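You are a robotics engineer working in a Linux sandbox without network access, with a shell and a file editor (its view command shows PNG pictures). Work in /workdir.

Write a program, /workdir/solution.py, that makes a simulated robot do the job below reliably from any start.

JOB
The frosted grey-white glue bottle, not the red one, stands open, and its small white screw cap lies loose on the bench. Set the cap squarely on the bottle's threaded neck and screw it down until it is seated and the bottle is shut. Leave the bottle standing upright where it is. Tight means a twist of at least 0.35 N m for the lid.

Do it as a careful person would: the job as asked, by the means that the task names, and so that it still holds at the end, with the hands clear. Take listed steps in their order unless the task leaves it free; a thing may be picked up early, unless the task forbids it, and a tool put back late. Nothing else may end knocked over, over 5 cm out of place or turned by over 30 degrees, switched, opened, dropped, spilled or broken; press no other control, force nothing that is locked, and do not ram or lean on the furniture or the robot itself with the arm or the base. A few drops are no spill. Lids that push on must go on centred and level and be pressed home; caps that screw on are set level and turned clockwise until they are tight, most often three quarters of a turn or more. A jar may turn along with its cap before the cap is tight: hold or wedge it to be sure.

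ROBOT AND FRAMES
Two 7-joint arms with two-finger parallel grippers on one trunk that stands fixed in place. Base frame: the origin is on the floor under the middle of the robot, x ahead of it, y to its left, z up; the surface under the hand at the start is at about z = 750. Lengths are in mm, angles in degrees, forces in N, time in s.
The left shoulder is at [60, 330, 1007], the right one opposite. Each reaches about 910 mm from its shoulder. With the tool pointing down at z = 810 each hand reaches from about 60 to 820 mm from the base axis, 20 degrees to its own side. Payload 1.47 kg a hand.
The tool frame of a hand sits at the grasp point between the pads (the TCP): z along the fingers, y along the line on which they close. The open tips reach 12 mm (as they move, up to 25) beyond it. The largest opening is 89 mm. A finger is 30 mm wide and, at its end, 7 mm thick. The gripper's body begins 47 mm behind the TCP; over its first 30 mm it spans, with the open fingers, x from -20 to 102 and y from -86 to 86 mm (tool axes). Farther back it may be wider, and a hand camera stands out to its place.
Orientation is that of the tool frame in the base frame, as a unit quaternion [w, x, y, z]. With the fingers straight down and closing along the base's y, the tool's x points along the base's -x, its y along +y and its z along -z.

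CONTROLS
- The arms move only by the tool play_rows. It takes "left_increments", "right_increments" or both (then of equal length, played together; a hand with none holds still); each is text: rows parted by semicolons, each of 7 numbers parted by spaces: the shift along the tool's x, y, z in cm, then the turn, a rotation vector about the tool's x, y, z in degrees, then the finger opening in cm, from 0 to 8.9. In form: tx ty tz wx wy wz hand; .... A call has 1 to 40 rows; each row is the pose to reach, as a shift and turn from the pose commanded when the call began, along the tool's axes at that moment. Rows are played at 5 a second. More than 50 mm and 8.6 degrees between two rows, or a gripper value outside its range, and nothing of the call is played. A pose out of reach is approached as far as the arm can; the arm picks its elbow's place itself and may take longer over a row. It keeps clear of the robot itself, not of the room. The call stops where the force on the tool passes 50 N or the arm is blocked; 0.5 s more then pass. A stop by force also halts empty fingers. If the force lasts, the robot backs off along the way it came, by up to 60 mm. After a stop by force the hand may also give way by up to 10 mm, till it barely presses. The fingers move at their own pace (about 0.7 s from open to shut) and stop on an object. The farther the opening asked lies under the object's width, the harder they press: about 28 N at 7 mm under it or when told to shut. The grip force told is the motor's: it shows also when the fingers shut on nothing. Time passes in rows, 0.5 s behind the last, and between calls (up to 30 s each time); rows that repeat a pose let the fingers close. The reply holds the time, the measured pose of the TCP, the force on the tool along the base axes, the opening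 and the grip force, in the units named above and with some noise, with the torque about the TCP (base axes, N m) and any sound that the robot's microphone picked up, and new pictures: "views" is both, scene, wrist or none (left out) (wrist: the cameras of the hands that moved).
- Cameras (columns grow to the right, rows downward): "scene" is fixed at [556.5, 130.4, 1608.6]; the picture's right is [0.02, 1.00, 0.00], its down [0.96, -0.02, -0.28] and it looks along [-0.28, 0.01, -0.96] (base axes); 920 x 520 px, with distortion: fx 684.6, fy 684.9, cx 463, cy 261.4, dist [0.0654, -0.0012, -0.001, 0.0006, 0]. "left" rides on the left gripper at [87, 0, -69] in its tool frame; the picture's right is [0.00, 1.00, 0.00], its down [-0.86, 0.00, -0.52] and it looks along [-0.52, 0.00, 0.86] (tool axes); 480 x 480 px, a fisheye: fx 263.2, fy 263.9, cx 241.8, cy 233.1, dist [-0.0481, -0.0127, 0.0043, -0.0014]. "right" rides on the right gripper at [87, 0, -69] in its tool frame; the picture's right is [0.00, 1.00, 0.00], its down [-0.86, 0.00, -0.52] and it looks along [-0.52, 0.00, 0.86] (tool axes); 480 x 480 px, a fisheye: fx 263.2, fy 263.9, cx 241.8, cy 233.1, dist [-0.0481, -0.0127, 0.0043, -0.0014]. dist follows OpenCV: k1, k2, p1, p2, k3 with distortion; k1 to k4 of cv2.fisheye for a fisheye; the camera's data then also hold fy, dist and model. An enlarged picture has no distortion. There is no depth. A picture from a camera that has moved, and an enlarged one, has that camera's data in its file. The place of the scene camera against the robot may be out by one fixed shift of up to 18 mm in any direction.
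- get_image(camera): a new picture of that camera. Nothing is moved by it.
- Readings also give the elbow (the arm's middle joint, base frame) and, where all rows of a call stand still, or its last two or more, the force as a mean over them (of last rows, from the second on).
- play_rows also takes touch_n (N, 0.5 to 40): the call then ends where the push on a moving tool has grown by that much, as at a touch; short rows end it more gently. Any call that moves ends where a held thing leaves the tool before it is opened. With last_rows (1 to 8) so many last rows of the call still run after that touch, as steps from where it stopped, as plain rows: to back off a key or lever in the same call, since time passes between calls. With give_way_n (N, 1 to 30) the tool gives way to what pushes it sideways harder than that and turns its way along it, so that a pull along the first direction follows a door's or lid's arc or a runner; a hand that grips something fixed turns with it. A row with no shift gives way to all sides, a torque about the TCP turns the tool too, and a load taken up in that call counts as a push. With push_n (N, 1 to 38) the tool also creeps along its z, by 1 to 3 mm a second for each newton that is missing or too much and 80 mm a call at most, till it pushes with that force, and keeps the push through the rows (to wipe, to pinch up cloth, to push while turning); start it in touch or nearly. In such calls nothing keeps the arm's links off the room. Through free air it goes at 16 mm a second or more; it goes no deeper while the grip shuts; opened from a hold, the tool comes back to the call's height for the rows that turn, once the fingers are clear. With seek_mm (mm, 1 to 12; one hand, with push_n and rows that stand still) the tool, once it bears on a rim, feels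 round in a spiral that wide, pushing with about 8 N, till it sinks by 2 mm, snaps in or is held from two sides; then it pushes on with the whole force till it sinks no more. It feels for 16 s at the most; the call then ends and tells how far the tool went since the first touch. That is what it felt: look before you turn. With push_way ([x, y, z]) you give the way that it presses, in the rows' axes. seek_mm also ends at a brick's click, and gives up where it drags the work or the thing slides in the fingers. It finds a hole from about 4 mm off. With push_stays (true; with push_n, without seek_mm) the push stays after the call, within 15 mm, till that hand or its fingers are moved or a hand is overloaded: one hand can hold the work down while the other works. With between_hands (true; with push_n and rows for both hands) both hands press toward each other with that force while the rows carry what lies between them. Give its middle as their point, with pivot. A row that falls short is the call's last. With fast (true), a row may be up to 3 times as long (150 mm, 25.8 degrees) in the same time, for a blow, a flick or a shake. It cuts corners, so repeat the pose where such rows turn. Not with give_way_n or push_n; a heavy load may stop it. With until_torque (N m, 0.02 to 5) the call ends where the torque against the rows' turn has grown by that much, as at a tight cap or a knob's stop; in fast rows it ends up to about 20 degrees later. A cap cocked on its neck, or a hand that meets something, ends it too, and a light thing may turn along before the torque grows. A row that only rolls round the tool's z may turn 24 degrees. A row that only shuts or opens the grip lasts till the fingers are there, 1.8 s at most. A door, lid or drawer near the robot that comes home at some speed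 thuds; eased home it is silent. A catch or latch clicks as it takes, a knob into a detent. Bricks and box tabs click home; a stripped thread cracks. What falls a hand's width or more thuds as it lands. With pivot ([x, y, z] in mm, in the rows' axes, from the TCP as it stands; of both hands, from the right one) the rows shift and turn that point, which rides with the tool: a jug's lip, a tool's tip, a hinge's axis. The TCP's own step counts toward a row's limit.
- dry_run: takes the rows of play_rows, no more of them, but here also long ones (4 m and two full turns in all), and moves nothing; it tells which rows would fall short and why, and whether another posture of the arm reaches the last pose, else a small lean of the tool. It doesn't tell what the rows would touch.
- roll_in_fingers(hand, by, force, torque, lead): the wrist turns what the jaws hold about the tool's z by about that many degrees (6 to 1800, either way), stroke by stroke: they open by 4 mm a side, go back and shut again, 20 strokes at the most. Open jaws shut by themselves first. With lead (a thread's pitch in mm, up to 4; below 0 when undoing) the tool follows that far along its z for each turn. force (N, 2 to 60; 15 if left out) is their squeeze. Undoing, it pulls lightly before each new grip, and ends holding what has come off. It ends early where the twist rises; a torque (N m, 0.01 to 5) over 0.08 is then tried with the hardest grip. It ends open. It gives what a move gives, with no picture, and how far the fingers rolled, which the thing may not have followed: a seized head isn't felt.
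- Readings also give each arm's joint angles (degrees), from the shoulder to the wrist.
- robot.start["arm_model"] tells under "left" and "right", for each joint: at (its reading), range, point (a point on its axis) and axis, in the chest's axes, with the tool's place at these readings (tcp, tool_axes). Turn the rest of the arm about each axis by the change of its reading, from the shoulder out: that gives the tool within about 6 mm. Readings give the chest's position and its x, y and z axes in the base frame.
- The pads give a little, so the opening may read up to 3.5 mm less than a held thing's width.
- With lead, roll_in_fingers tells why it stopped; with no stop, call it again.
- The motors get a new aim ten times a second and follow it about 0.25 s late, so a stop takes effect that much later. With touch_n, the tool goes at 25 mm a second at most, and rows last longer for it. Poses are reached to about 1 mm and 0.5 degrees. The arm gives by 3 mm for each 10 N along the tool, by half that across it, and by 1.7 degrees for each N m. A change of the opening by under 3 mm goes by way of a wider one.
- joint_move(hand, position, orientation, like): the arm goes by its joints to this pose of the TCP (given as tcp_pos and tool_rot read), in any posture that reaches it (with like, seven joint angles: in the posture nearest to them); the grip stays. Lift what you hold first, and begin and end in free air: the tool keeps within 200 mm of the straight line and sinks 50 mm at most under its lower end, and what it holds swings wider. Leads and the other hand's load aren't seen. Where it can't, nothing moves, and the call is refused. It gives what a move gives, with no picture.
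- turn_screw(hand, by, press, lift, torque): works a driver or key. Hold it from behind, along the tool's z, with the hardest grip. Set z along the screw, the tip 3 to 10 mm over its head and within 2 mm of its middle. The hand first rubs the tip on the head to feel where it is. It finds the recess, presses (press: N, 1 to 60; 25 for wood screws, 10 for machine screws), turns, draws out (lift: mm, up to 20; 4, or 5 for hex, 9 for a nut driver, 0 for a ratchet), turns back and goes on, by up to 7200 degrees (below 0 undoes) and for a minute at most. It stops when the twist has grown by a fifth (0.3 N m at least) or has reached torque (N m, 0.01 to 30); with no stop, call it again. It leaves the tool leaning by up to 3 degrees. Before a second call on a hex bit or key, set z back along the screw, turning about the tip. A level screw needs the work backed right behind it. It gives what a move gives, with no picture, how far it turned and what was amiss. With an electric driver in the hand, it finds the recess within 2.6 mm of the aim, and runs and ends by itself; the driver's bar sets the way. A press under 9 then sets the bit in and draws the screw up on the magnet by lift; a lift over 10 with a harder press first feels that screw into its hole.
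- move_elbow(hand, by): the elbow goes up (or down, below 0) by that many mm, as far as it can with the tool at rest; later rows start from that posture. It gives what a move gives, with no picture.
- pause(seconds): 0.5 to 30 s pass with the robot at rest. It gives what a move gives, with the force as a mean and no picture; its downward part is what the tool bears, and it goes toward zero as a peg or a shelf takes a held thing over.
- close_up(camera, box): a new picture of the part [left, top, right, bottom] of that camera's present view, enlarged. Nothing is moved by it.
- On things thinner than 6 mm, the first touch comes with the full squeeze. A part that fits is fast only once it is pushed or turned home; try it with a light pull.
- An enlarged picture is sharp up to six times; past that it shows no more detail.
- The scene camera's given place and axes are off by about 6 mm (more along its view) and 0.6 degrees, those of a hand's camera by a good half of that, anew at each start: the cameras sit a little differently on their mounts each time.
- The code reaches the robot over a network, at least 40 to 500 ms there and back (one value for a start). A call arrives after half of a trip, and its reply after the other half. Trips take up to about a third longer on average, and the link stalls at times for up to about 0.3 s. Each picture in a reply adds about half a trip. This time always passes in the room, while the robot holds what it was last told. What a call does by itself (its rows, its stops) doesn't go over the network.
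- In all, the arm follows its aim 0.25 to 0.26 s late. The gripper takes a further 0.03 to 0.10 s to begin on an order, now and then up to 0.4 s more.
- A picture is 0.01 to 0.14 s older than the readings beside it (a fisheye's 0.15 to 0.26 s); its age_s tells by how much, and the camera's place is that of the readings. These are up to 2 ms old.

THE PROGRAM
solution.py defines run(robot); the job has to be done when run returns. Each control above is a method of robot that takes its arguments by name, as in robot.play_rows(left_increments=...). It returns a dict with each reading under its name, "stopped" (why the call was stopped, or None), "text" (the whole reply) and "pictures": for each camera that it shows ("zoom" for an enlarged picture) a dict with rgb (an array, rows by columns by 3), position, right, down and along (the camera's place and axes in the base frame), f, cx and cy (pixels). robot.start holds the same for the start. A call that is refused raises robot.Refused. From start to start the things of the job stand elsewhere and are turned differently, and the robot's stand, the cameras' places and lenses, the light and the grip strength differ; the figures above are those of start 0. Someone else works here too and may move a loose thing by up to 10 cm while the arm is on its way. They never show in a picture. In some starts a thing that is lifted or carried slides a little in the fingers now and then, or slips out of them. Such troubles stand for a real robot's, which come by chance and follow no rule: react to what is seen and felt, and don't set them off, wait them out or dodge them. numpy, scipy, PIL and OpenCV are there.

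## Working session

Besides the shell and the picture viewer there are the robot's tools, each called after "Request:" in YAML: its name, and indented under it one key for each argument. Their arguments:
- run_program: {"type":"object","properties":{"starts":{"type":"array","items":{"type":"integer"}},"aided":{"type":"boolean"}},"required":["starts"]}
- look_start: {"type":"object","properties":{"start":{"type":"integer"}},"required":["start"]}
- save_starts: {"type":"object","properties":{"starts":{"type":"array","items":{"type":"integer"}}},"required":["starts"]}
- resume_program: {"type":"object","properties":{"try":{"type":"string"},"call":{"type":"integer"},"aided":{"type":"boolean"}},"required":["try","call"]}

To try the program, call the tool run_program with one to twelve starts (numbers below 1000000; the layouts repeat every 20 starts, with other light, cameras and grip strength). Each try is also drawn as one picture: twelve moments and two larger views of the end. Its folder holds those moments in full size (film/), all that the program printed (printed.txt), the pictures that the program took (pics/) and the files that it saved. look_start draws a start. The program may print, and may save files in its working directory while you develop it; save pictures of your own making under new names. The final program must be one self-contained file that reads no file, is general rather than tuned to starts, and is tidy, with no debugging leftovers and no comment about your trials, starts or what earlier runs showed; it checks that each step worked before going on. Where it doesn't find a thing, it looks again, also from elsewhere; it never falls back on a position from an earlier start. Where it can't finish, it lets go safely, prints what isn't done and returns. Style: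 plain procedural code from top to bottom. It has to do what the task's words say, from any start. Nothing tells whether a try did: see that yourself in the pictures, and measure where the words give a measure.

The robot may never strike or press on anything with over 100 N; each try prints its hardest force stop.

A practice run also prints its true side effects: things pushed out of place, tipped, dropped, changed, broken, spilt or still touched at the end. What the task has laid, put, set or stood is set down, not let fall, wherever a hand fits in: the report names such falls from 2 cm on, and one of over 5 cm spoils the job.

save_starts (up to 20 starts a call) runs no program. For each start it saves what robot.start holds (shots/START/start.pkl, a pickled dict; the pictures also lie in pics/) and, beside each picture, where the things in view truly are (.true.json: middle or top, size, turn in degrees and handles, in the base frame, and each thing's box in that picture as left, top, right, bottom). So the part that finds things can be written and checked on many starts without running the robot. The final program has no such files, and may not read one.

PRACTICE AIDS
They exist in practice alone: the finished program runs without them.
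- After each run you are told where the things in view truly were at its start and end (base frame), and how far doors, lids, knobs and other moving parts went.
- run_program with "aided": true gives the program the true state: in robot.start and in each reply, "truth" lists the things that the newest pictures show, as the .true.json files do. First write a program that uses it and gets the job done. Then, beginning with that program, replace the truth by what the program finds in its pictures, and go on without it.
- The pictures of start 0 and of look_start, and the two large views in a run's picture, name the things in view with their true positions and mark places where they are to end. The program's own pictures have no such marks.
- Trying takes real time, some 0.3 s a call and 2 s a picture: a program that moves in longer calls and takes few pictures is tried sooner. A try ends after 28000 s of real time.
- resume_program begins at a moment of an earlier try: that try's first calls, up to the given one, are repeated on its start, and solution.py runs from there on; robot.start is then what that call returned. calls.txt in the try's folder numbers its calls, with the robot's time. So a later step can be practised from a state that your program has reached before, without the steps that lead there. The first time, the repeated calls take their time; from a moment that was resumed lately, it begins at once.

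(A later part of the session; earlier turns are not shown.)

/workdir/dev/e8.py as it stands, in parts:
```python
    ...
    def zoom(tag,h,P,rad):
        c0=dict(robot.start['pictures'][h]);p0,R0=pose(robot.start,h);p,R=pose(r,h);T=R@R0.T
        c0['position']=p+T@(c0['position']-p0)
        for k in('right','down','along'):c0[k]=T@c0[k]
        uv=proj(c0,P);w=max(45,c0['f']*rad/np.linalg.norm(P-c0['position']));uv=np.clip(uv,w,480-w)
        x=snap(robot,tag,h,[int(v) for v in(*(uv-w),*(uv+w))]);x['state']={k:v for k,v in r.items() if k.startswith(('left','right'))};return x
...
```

View /workdir/pics/ends_028_029.png

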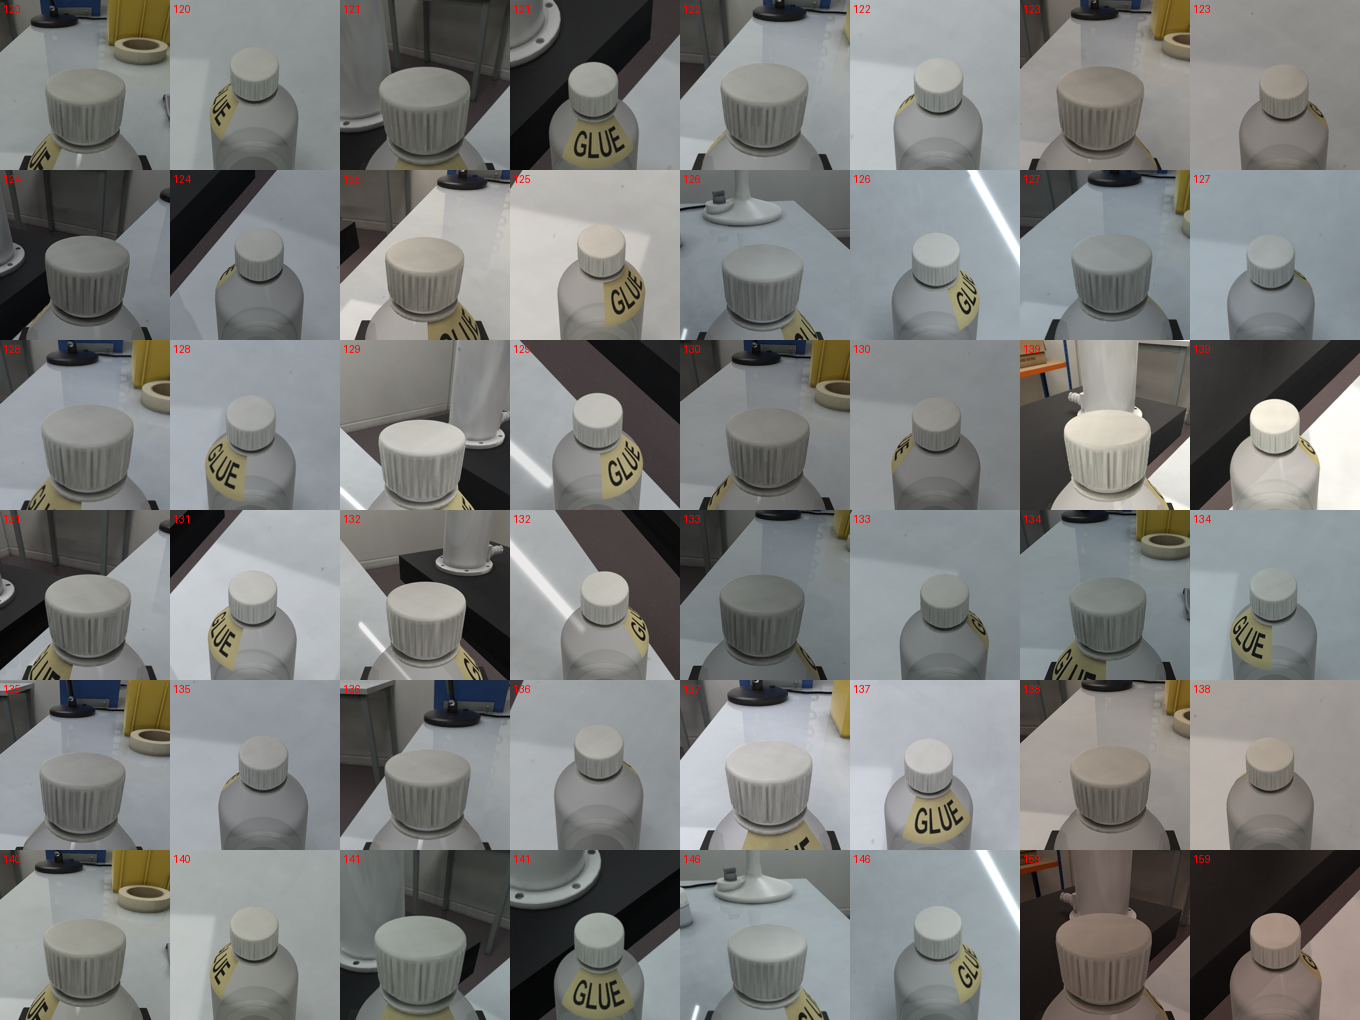

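Request:
run_program:
  starts: [161,164,177,179,342,467,573,686,789,850,915,998]
  aided: false

```text
start 161: the program ran to its end; ended at 178 s after 80 calls; force stops 0; side effects: none; picture: runs/030_start161/film.png
truly, at the start (base frame, mm): glue bottle middle [257.0, 219.0, 811.0], turned 43.0 degrees; lid middle [420.0, -20.0, 758.0], turned 90.0 degrees; lid middle [650.0, 200.0, 878.0], turned 46.0 degrees; glue-stained reject hull middle [693.0, 16.0, 767.0], turned 152.0 degrees; frosted plastic cup middle [609.0, 433.0, 793.0], turned 90.0 degrees; glue remover bottle middle [650.0, 200.0, 816.0], turned 46.0 degrees; masking tape middle [545.0, 570.0, 762.0], turned 90.0 degrees; tank hull middle [710.0, 54.0, 759.0], turned 151.0 degrees; bag of spare wheels middle [592.0, 332.0, 754.0]; domed cream lid middle [666.0, 341.0, 779.0], turned 90.0 degrees; hand cream pot middle [666.0, 341.0, 759.0], turned 90.0 degrees; reject bin middle [595.0, 720.0, 813.0], turned 90.0 degrees; taped flap dish middle [698.0, 443.0, 756.0], turned 90.0 degrees; hair tie middle [667.0, 344.0, 752.0]
truly, at the end (base frame, mm): glue bottle middle [257.0, 220.0, 811.0], turned 43.0 degrees; lid middle [257.0, 220.0, 869.0], turned -174.0 degrees; lid middle [650.0, 200.0, 878.0], turned 46.0 degrees; glue remover bottle middle [650.0, 200.0, 816.0], turned 46.0 degrees; bag of spare wheels middle [592.0, 332.0, 754.0]; glue-stained reject hull middle [693.0, 16.0, 767.0], turned 152.0 degrees; tank hull middle [710.0, 54.0, 759.0], turned 151.0 degrees; domed cream lid middle [666.0, 341.0, 779.0], turned 90.0 degrees; hand cream pot middle [666.0, 341.0, 759.0], turned 90.0 degrees
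truly, parts that move: dial turns from 0 (shut) to 355 (open) degrees: 0 at the start, 0 to 0 on the way, 0 at the end; drying fan vanes turns from 0 (shut) to 180 (open) degrees: 0 at the start, 0 to 0 on the way, 0 at the end; drying fan speed dial turns from 0 (shut) to 120 (open) degrees: 0 at the start, 0 to 0 on the way, 0 at the end

start 164: the program ran to its end; ended at 165 s after 73 calls; force stops 0; side effects: none; picture: runs/030_start164/film.png
truly, at the start (base frame, mm): glue bottle middle [314.0, 194.0, 811.0], turned -112.0 degrees; lid middle [420.0, -70.0, 758.0], turned 90.0 degrees; lid middle [650.0, 150.0, 878.0], turned 46.0 degrees; glue remover bottle middle [650.0, 150.0, 816.0], turned 46.0 degrees; glue-stained reject hull middle [693.0, -34.0, 767.0], turned 152.0 degrees; tank hull middle [710.0, 4.0, 759.0], turned 151.0 degrees; frosted plastic cup middle [609.0, 383.0, 793.0], turned 90.0 degrees; bag of spare wheels middle [592.0, 282.0, 754.0]
truly, at the end (base frame, mm): glue bottle middle [314.0, 193.0, 811.0], turned -112.0 degrees; lid middle [314.0, 193.0, 869.0], turned 175.0 degrees; lid middle [650.0, 150.0, 878.0], turned 46.0 degrees; glue remover bottle middle [650.0, 150.0, 816.0], turned 46.0 degrees; bag of spare wheels middle [592.0, 282.0, 754.0]; glue-stained reject hull middle [693.0, -34.0, 767.0], turned 152.0 degrees; tank hull middle [710.0, 4.0, 759.0], turned 151.0 degrees; frosted plastic cup middle [609.0, 383.0, 793.0], turned 90.0 degrees; domed cream lid middle [666.0, 291.0, 779.0], turned 90.0 degrees; hand cream pot middle [666.0, 291.0, 759.0], turned 90.0 degrees; hair tie middle [667.0, 294.0, 752.0]
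truly, parts that move: dial turns from 0 (shut) to 355 (open) degrees: 0 at the start, 0 to 0 on the way, 0 at the end; drying fan vanes turns from 0 (shut) to 180 (open) degrees: 0 at the start, 0 to 0 on the way, 0 at the end

start 177: the program ran to its end; ended at 209 s after 95 calls; force stops 0; side effects: none; picture: runs/030_start177/film.png
truly, at the start (base frame, mm): glue bottle middle [472.0, 330.0, 811.0], turned 20.0 degrees; lid middle [520.0, -20.0, 758.0], turned 90.0 degrees; lid middle [750.0, 200.0, 878.0], turned 46.0 degrees; masking tape middle [645.0, 570.0, 762.0], turned 90.0 degrees; frosted plastic cup middle [709.0, 433.0, 793.0], turned 90.0 degrees; glue remover bottle middle [750.0, 200.0, 816.0], turned 46.0 degrees; glue-stained reject hull middle [793.0, 16.0, 767.0], turned 152.0 degrees; bag of spare wheels middle [692.0, 332.0, 754.0]; tank hull middle [810.0, 55.0, 759.0], turned 151.0 degrees
truly, at the end (base frame, mm): glue bottle middle [473.0, 330.0, 811.0], turned 19.0 degrees; lid middle [473.0, 330.0, 869.0], turned 140.0 degrees; lid middle [750.0, 200.0, 878.0], turned 46.0 degrees; glue remover bottle middle [750.0, 200.0, 816.0], turned 46.0 degrees; bag of spare wheels middle [692.0, 332.0, 754.0]; frosted plastic cup middle [709.0, 433.0, 793.0], turned 90.0 degrees; domed cream lid middle [766.0, 341.0, 779.0], turned 90.0 degrees; masking tape middle [645.0, 570.0, 762.0], turned 90.0 degrees; hand cream pot middle [766.0, 341.0, 759.0], turned 90.0 degrees; hair tie middle [767.0, 344.0, 752.0]; mud flap middle [788.0, 429.0, 754.0], turned -171.0 degrees; glue-stained reject hull middle [793.0, 16.0, 767.0], turned 152.0 degrees; tank hull middle [810.0, 55.0, 759.0], turned 151.0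 degrees; mud flap middle [797.0, 422.0, 754.0], turned 10.0 degrees; mud flap middle [797.0, 438.0, 754.0], turned 121.0 degrees; rolled tape stub middle [815.0, 346.0, 754.0], turned 93.0 degrees
truly, parts that move: dial turns from 0 (shut) to 355 (open) degrees: 0 at the start, 0 to 0 on the way, 0 at the end

start 179: the program ran to its end; ended at 194 s after 85 calls; force stops 0; side effects: none; picture: runs/030_start179/film.png
truly, at the start (base frame, mm): glue bottle middle [263.0, 72.0, 811.0], turned 170.0 degrees; lid middle [420.0, -70.0, 758.0], turned 90.0 degrees; lid middle [650.0, 150.0, 878.0], turned 46.0 degrees; glue remover bottle middle [650.0, 150.0, 816.0], turned 46.0 degrees; bag of spare wheels middle [592.0, 282.0, 754.0]; frosted plastic cup middle [609.0, 383.0, 793.0], turned 90.0 degrees; domed cream lid middle [666.0, 291.0, 779.0], turned 90.0 degrees; glue-stained reject hull middle [693.0, -34.0, 767.0], turned 152.0 degrees; hand cream pot middle [666.0, 291.0, 759.0], turned 90.0 degrees; hair tie middle [667.0, 294.0, 752.0]; tank hull middle [710.0, 5.0, 759.0], turned 151.0 degrees; rolled tape stub middle [715.0, 296.0, 754.0], turned 93.0 degrees; mud flap middle [688.0, 379.0, 754.0], turned -171.0 degrees; wheel dish middle [743.0, 279.0, 757.0], turned 90.0 degrees; mud flap middle [697.0, 388.0, 754.0], turned 121.0 degrees; spare wheel middle [751.0, 232.0, 751.0], turned 90.0 degrees
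truly, at the end (base frame, mm): glue bottle middle [263.0, 72.0, 811.0], turned 170.0 degrees; lid middle [263.0, 72.0, 869.0], turned -175.0 degrees; lid middle [650.0, 150.0, 878.0], turned 46.0 degrees; glue remover bottle middle [650.0, 150.0, 816.0], turned 46.0 degrees; glue-stained reject hull middle [693.0, -34.0, 767.0], turned 152.0 degrees; tank hull middle [710.0, 5.0, 759.0], turned 151.0 degrees
truly, parts that move: dial turns from 0 (shut) to 355 (open) degrees: 0 at the start, 0 to 0 on the way, 0 at the end; drying fan vanes turns from 0 (shut) to 180 (open) degrees: 0 at the start, 0 to 0 on the way, 0 at the end

start 342: the program ran to its end; ended at 219 s after 81 calls; force stops 0; side effects: none; picture: runs/030_start342/film.png
truly, at the start (base frame, mm): glue bottle middle [412.0, 184.0, 811.0], turned -134.0 degrees; lid middle [470.0, -70.0, 758.0], turned 90.0 degrees; frosted plastic cup middle [659.0, 383.0, 793.0], turned 90.0 degrees; bag of spare wheels middle [642.0, 282.0, 754.0]; masking tape middle [595.0, 520.0, 762.0], turned 90.0 degrees; domed cream lid middle [716.0, 291.0, 779.0], turned 90.0 degrees; glue remover bottle middle [700.0, 150.0, 816.0], turned 46.0 degrees; hand cream pot middle [716.0, 291.0, 759.0], turned 90.0 degrees; hair tie middle [717.0, 294.0, 752.0]
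truly, at the end (base frame, mm): glue bottle middle [412.0, 184.0, 811.0], turned -135.0 degrees; lid middle [412.0, 184.0, 869.0], turned 156.0 degrees; lid middle [700.0, 150.0, 878.0], turned 46.0 degrees; glue remover bottle middle [700.0, 150.0, 816.0], turned 46.0 degrees; bag of spare wheels middle [642.0, 282.0, 754.0]; glue-stained reject hull middle [743.0, -34.0, 767.0], turned 152.0 degrees; frosted plastic cup middle [659.0, 383.0, 793.0], turned 90.0 degrees; tank hull middle [760.0, 5.0, 759.0], turned 151.0 degrees; domed cream lid middle [716.0, 291.0, 779.0], turned 90.0 degrees; hand cream pot middle [716.0, 291.0, 759.0], turned 90.0 degrees; hair tie middle [717.0, 294.0, 752.0]
truly, parts that move: dial turns from 0 (shut) to 355 (open) degrees: 0 at the start, 0 to 0 on the way, 0 at the end; drying fan vanes turns from 0 (shut) to 180 (open) degrees: 0 at the start, 0 to 0 on the way, 0 at the end

start 467: the program ran to its end; ended at 184 s after 86 calls; force stops 0; side effects: none; picture: runs/030_start467/film.png
truly, at the start (base frame, mm): glue bottle middle [427.0, 201.0, 811.0], turned 160.0 degrees; frosted plastic cup middle [609.0, 383.0, 793.0], turned 90.0 degrees; bag of spare wheels middle [592.0, 282.0, 754.0]; lid middle [420.0, -70.0, 758.0], turned 90.0 degrees; masking tape middle [545.0, 520.0, 762.0], turned 90.0 degrees; domed cream lid middle [666.0, 291.0, 779.0], turned 90.0 degrees; hand cream pot middle [666.0, 291.0, 759.0], turned 90.0 degrees; glue remover bottle middle [650.0, 150.0, 816.0], turned 46.0 degrees; hair tie middle [667.0, 294.0, 752.0]; taped flap dish middle [697.0, 394.0, 756.0], turned 90.0 degrees; wheel dish middle [743.0, 279.0, 757.0], turned 90.0 degrees; reject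 bin middle [595.0, 670.0, 813.0], turned 90.0 degrees
truly, at the end (base frame, mm): glue bottle middle [427.0, 202.0, 811.0], turned 160.0 degrees; lid middle [427.0, 202.0, 869.0], turned 156.0 degrees; lid middle [650.0, 150.0, 878.0], turned 46.0 degrees; glue remover bottle middle [650.0, 150.0, 816.0], turned 46.0 degrees; bag of spare wheels middle [592.0, 282.0, 754.0]; glue-stained reject hull middle [693.0, -34.0, 767.0], turned 152.0 degrees; frosted plastic cup middle [609.0, 383.0, 793.0], turned 90.0 degrees; domed cream lid middle [666.0, 291.0, 779.0], turned 90.0 degrees; tank hull middle [710.0, 5.0, 759.0], turned 151.0 degrees; hand cream pot middle [666.0, 291.0, 759.0], turned 90.0 degrees; hair tie middle [667.0, 294.0, 752.0]; hatch cover middle [667.0, 382.0, 752.0], turned 90.0 degrees; rolled tape stub middle [715.0, 296.0, 754.0], turned 93.0 degrees; spare wheel middle [727.0, 256.0, 753.0], turned 90.0 degrees; armour plate middle [725.0, 281.0, 752.0], turned 130.0 degrees; armour plate middle [724.0, 298.0, 752.0], turned 110.0 degrees
truly, parts that move: dial turns from 0 (shut) to 355 (open) degrees: 0 at the start, 0 to 0 on the way, 0 at the end; drying fan vanes turns from 0 (shut) to 180 (open) degrees: 0 at the start, 0 to 0 on the way, 0 at the end

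start 573: the program ran to its end; ended at 186 s after 83 calls; force stops 0; side effects: none; picture: runs/030_start573/film.png
truly, at the start (base frame, mm): glue bottle middle [458.0, 87.0, 811.0], turned 133.0 degrees; lid middle [520.0, -20.0, 758.0], turned 90.0 degrees; lid middle [750.0, 200.0, 878.0], turned 46.0 degrees; glue remover bottle middle [750.0, 200.0, 816.0], turned 46.0 degrees; bag of spare wheels middle [692.0, 332.0, 754.0]; frosted plastic cup middle [709.0, 433.0, 793.0], turned 90.0 degrees; dial middle [660.0, -460.0, 798.0], turned to 0.0 degrees (shut 0.0, open 355.0)
truly, at the end (base frame, mm): glue bottle middle [458.0, 87.0, 811.0], turned 133.0 degrees; lid middle [458.0, 87.0, 869.0], turned 148.0 degrees; lid middle [750.0, 200.0, 878.0], turned 46.0 degrees; glue remover bottle middle [750.0, 200.0, 816.0], turned 46.0 degrees; glue-stained reject hull middle [793.0, 16.0, 767.0], turned 152.0 degrees; tank hull middle [810.0, 55.0, 759.0], turned 151.0 degrees; bag of spare wheels middle [692.0, 332.0, 754.0]
truly, parts that move: dial turns from 0 (shut) to 355 (open) degrees: 0 at the start, 0 to 0 on the way, 0 at the end; drying fan vanes turns from 0 (shut) to 180 (open) degrees: 0 at the start, 0 to 0 on the way, 0 at the end

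start 686: the program ran to its end; ended at 198 s after 80 calls; force stops 0; side effects: none; picture: runs/030_start686/film.png
truly, at the start (base frame, mm): glue bottle middle [471.0, -176.0, 811.0], turned -106.0 degrees; drying fan vanes middle [483.0, -693.0, 1015.0], turned to 0.0 degrees (shut 0.0, open 180.0); lid middle [700.0, 150.0, 878.0], turned 46.0 degrees; dial middle [610.0, -510.0, 798.0], turned to 0.0 degrees (shut 0.0, open 355.0); lid middle [470.0, -70.0, 758.0], turned 90.0 degrees; curing timer middle [610.0, -510.0, 767.0], turned 100.0 degrees; drying fan middle [446.0, -712.0, 949.0], turned 117.0 degrees; glue remover bottle middle [700.0, 150.0, 816.0], turned 46.0 degrees; drying fan speed dial middle [508.0, -680.0, 797.0], turned to 0.0 degrees (shut 0.0, open 120.0); bag of spare wheels middle [642.0, 282.0, 754.0]; glue-stained reject hull middle [743.0, -34.0, 767.0], turned 152.0 degrees; tank hull middle [760.0, 5.0, 759.0], turned 151.0 degrees; domed cream lid middle [716.0, 291.0, 779.0], turned 90.0 degrees; hand cream pot middle [716.0, 291.0, 759.0], turned 90.0 degrees; hair tie middle [717.0, 294.0, 752.0]; frosted plastic cup middle [659.0, 383.0, 793.0], turned 90.0 degrees
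truly, at the end (base frame, mm): glue bottle middle [472.0, -177.0, 811.0], turned -106.0 degrees; lid middle [472.0, -177.0, 869.0], turned -180.0 degrees; lid middle [700.0, 150.0, 878.0], turned 46.0 degrees; glue remover bottle middle [700.0, 150.0, 816.0], turned 46.0 degrees; glue-stained reject hull middle [743.0, -34.0, 767.0], turned 152.0 degrees; tank hull middle [760.0, 5.0, 759.0], turned 151.0 degrees; bag of spare wheels middle [642.0, 282.0, 754.0]; curing timer middle [610.0, -510.0, 767.0], turned 100.0 degrees; domed cream lid middle [716.0, 291.0, 779.0], turned 90.0 degrees
truly, parts that move: drying fan vanes turns from 0 (shut) to 180 (open) degrees: 0 at the start, 0 to 0 on the way, 0 at the end; dial turns from 0 (shut) to 355 (open) degrees: 0 at the start, 0 to 0 on the way, 0 at the end; drying fan speed dial turns from 0 (shut) to 120 (open) degrees: 0 at the start, 0 to 0 on the way, 0 at the end

start 789: the program ran to its end; ended at 180 s after 86 calls; force stops 0; side effects: none; picture: runs/030_start789/film.png
truly, at the start (base frame, mm): glue bottle middle [333.0, -123.0, 811.0], turned -159.0 degrees; lid middle [470.0, -70.0, 758.0], turned 90.0 degrees; lid middle [700.0, 150.0, 878.0], turned 46.0 degrees; drying fan vanes middle [483.0, -693.0, 1015.0], turned to 0.0 degrees (shut 0.0, open 180.0); glue remover bottle middle [700.0, 150.0, 816.0], turned 46.0 degrees; dial middle [610.0, -510.0, 798.0], turned to 0.0 degrees (shut 0.0, open 355.0)
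truly, at the end (base frame, mm): glue bottle middle [334.0, -123.0, 811.0], turned -159.0 degrees; lid middle [334.0, -123.0, 869.0], turned -149.0 degrees; lid middle [700.0, 150.0, 878.0], turned 46.0 degrees; glue remover bottle middle [700.0, 150.0, 816.0], turned 46.0 degrees; glue-stained reject hull middle [743.0, -34.0, 767.0], turned 152.0 degrees; tank hull middle [760.0, 5.0, 759.0], turned 151.0 degrees; bag of spare wheels middle [642.0, 282.0, 754.0]
truly, parts that move: drying fan vanes turns from 0 (shut) to 180 (open) degrees: 0 at the start, 0 to 0 on the way, 0 at the end; dial turns from 0 (shut) to 355 (open) degrees: 0 at the start, 0 to 0 on the way, 0 at the end

start 850: the program ran to its end; ended at 195 s after 84 calls; force stops 0; side effects: none; picture: runs/030_start850/film.png
truly, at the start (base frame, mm): glue bottle middle [545.0, 138.0, 811.0], turned -112.0 degrees; lid middle [520.0, -70.0, 758.0], turned 90.0 degrees; lid middle [750.0, 150.0, 878.0], turned 46.0 degrees; bag of spare wheels middle [692.0, 282.0, 754.0]; glue remover bottle middle [750.0, 150.0, 816.0], turned 46.0 degrees; frosted plastic cup middle [709.0, 383.0, 793.0], turned 90.0 degrees
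truly, at the end (base frame, mm): glue bottle middle [544.0, 138.0, 811.0], turned -112.0 degrees; lid middle [544.0, 138.0, 869.0], turned 149.0 degrees; lid middle [750.0, 150.0, 878.0], turned 46.0 degrees; glue remover bottle middle [750.0, 150.0, 816.0], turned 46.0 degrees; glue-stained reject hull middle [793.0, -34.0, 767.0], turned 152.0 degrees; bag of spare wheels middle [692.0, 282.0, 754.0]; tank hull middle [810.0, 4.0, 759.0], turned 151.0 degrees; domed cream lid middle [766.0, 291.0, 779.0], turned 90.0 degrees; hand cream pot middle [766.0, 291.0, 759.0], turned 90.0 degrees; frosted plastic cup middle [709.0, 383.0, 793.0], turned 90.0 degrees; hair tie middle [767.0, 294.0, 752.0]; taped toothpick middle [851.0, 188.0, 752.0], turned -173.0 degrees; wheel dish middle [843.0, 279.0, 757.0], turned 90.0 degrees; glue needle middle [920.0, 194.0, 788.0], turned 91.0 degrees; taped flap dish middle [798.0, 393.0, 756.0], turned 90.0 degrees

start 915: the program ran to its end; ended at 192 s after 90 calls; force stops 0; side effects: none; picture: runs/030_start915/film.png
truly, at the start (base frame, mm): glue bottle middle [485.0, 96.0, 811.0], turned -141.0 degrees; lid middle [700.0, 150.0, 878.0], turned 46.0 degrees; lid middle [470.0, -70.0, 758.0], turned 90.0 degrees; bag of spare wheels middle [642.0, 282.0, 754.0]; glue remover bottle middle [700.0, 150.0, 816.0], turned 46.0 degrees; frosted plastic cup middle [659.0, 383.0, 793.0], turned 90.0 degrees; domed cream lid middle [716.0, 291.0, 779.0], turned 90.0 degrees; hand cream pot middle [716.0, 291.0, 759.0], turned 90.0 degrees; hair tie middle [717.0, 294.0, 752.0]
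truly, at the end (base frame, mm): glue bottle middle [485.0, 96.0, 811.0], turned -142.0 degrees; lid middle [485.0, 96.0, 869.0], turned 152.0 degrees; lid middle [700.0, 150.0, 878.0], turned 46.0 degrees; glue remover bottle middle [700.0, 150.0, 816.0], turned 46.0 degrees; glue-stained reject hull middle [743.0, -34.0, 767.0], turned 152.0 degrees; tank hull middle [760.0, 5.0, 759.0], turned 151.0 degrees; bag of spare wheels middle [642.0, 282.0, 754.0]; domed cream lid middle [716.0, 291.0, 779.0], turned 90.0 degrees; hand cream pot middle [716.0, 291.0, 759.0], turned 90.0 degrees; hair tie middle [717.0, 294.0, 752.0]; frosted plastic cup middle [659.0, 383.0, 793.0], turned 90.0 degrees; taped toothpick middle [801.0, 189.0, 752.0], turned -173.0 degrees; wheel dish middle [793.0, 280.0, 757.0], turned 90.0 degrees
truly, parts that move: dial turns from 0 (shut) to 355 (open) degrees: 0 at the start, 0 to 0 on the way, 0 at the end

start 998: the program ran to its end; ended at 177 s after 78 calls; force stops 0; side effects: none; picture: runs/030_start998/film.png
truly, at the start (base frame, mm): glue bottle middle [472.0, 202.0, 811.0], turned -165.0 degrees; lid middle [470.0, -20.0, 758.0], turned 90.0 degrees; lid middle [700.0, 200.0, 878.0], turned 46.0 degrees
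truly, at the end (base frame, mm): glue bottle middle [472.0, 202.0, 811.0], turned -165.0 degrees; lid middle [472.0, 202.0, 869.0], turned 145.0 degrees; lid middle [700.0, 200.0, 878.0], turned 46.0 degrees; glue remover bottle middle [700.0, 200.0, 816.0], turned 46.0 degrees; bag of spare wheels middle [642.0, 332.0, 754.0]; glue-stained reject hull middle [743.0, 16.0, 767.0], turned 152.0 degrees; tank hull middle [760.0, 55.0, 759.0], turned 151.0 degrees; domed cream lid middle [716.0, 341.0, 779.0], turned 90.0 degrees; frosted plastic cup middle [659.0, 433.0, 793.0], turned 90.0 degrees; hand cream pot middle [716.0, 341.0, 759.0], turned 90.0 degrees; hair tie middle [717.0, 344.0, 752.0]; hatch cover middle [717.0, 432.0, 752.0], turned 90.0 degrees; wheel dish middle [793.0, 330.0, 757.0], turned 90.0 degrees; taped toothpick middle [801.0, 239.0, 752.0], turned -173.0 degrees; mud flap middle [738.0, 429.0, 754.0], turned -171.0 degrees; mud flap middle [737.0, 430.0, 752.0], turned 122.0 degrees
truly, parts that move: dial turns from 0 (shut) to 355 (open) degrees: 0 at the start, 0 to 0 on the way, 0 at the end; drying fan vanes turns from 0 (shut) to 180 (open) degrees: 0 at the start, 0 to 0 on the way, 0 at the end; drying fan speed dial turns from 0 (shut) to 120 (open) degrees: 0 at the start, 0 to 0 on the way, 0 at the end
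```

```bash
cd /workdir && for d in runs/030_start*; do echo "== $d: $(cat $d/printed.txt)"; done; cmp solution.py runs/030_start998/solution.py && echo same; grep -nE "open\(|truth|pickle|import " solution.py
python3 - <<'E'
import glob,os
from PIL import Image, ImageDraw
ds=sorted(glob.glob('runs/030_start*'))
s=170
im=Image.new('RGB',(8*s,3*s))
for i,d in enumerate(ds):
    z=sorted(glob.glob(d+'/pics/*zoom.png'))[-2:]
    for j,f in enumerate(z):
        a=Image.open(f).convert('RGB').resize((s,s));ImageDraw.Draw(a).text((3,3),d[-3:],fill=(255,0,0))
        k=2*i+j;im.paste(a,(k%8*s,k//8*s))
im.save('pics/ends_030.png')
E
for d in runs/013_* runs/018_* runs/019_* runs/022_*; do p=$(grep -E "Starting|Trying|Not done" $d/printed.txt | sort | uniq -c | tr '\n' ';' | cut -c1-330); [ -n "$p" ] && echo "$d: $p"; done
```

```text
== runs/030_start161: 
== runs/030_start164: 
== runs/030_start177: 
== runs/030_start179: 
== runs/030_start342: 
== runs/030_start467: 
== runs/030_start573: 
== runs/030_start686: 
== runs/030_start789: 
== runs/030_start850: 
== runs/030_start915: 
== runs/030_start998: 
same
8:import cv2
9:import numpy as np
10:from scipy.spatial.transform import Rotation
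runs/013_start29:       1 Trying again: the cap does not show between the fingers;
runs/018_start44:       1 Starting over: stopped in row 13 (left hand): the held thing left the tool; the commanded pose is now the measured one;
runs/019_start81:       3 Starting over: the cap has slipped out of the fingers;
runs/019_start89:       1 Starting over: the cap is no longer where it was;
runs/019_start97:       1 Starting over: stopped in row 14 (left hand): the held thing left the tool; the commanded pose is now the measured one;
runs/022_start119:       1 Not done: the cap is not on the bottle;      4 Starting over: the bottle is no longer where it was;      1 Starting over: the cap has slipped out of the fingers;     15 Starting over: the left hand does not reach its place;
```

View /workdir/pics/ends_030.png

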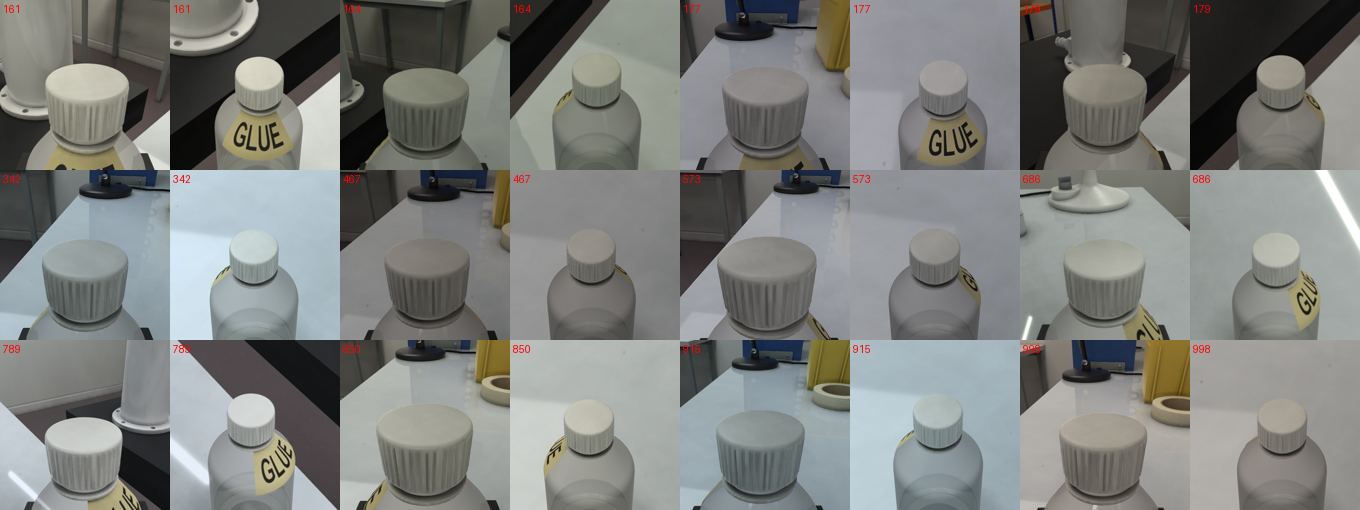

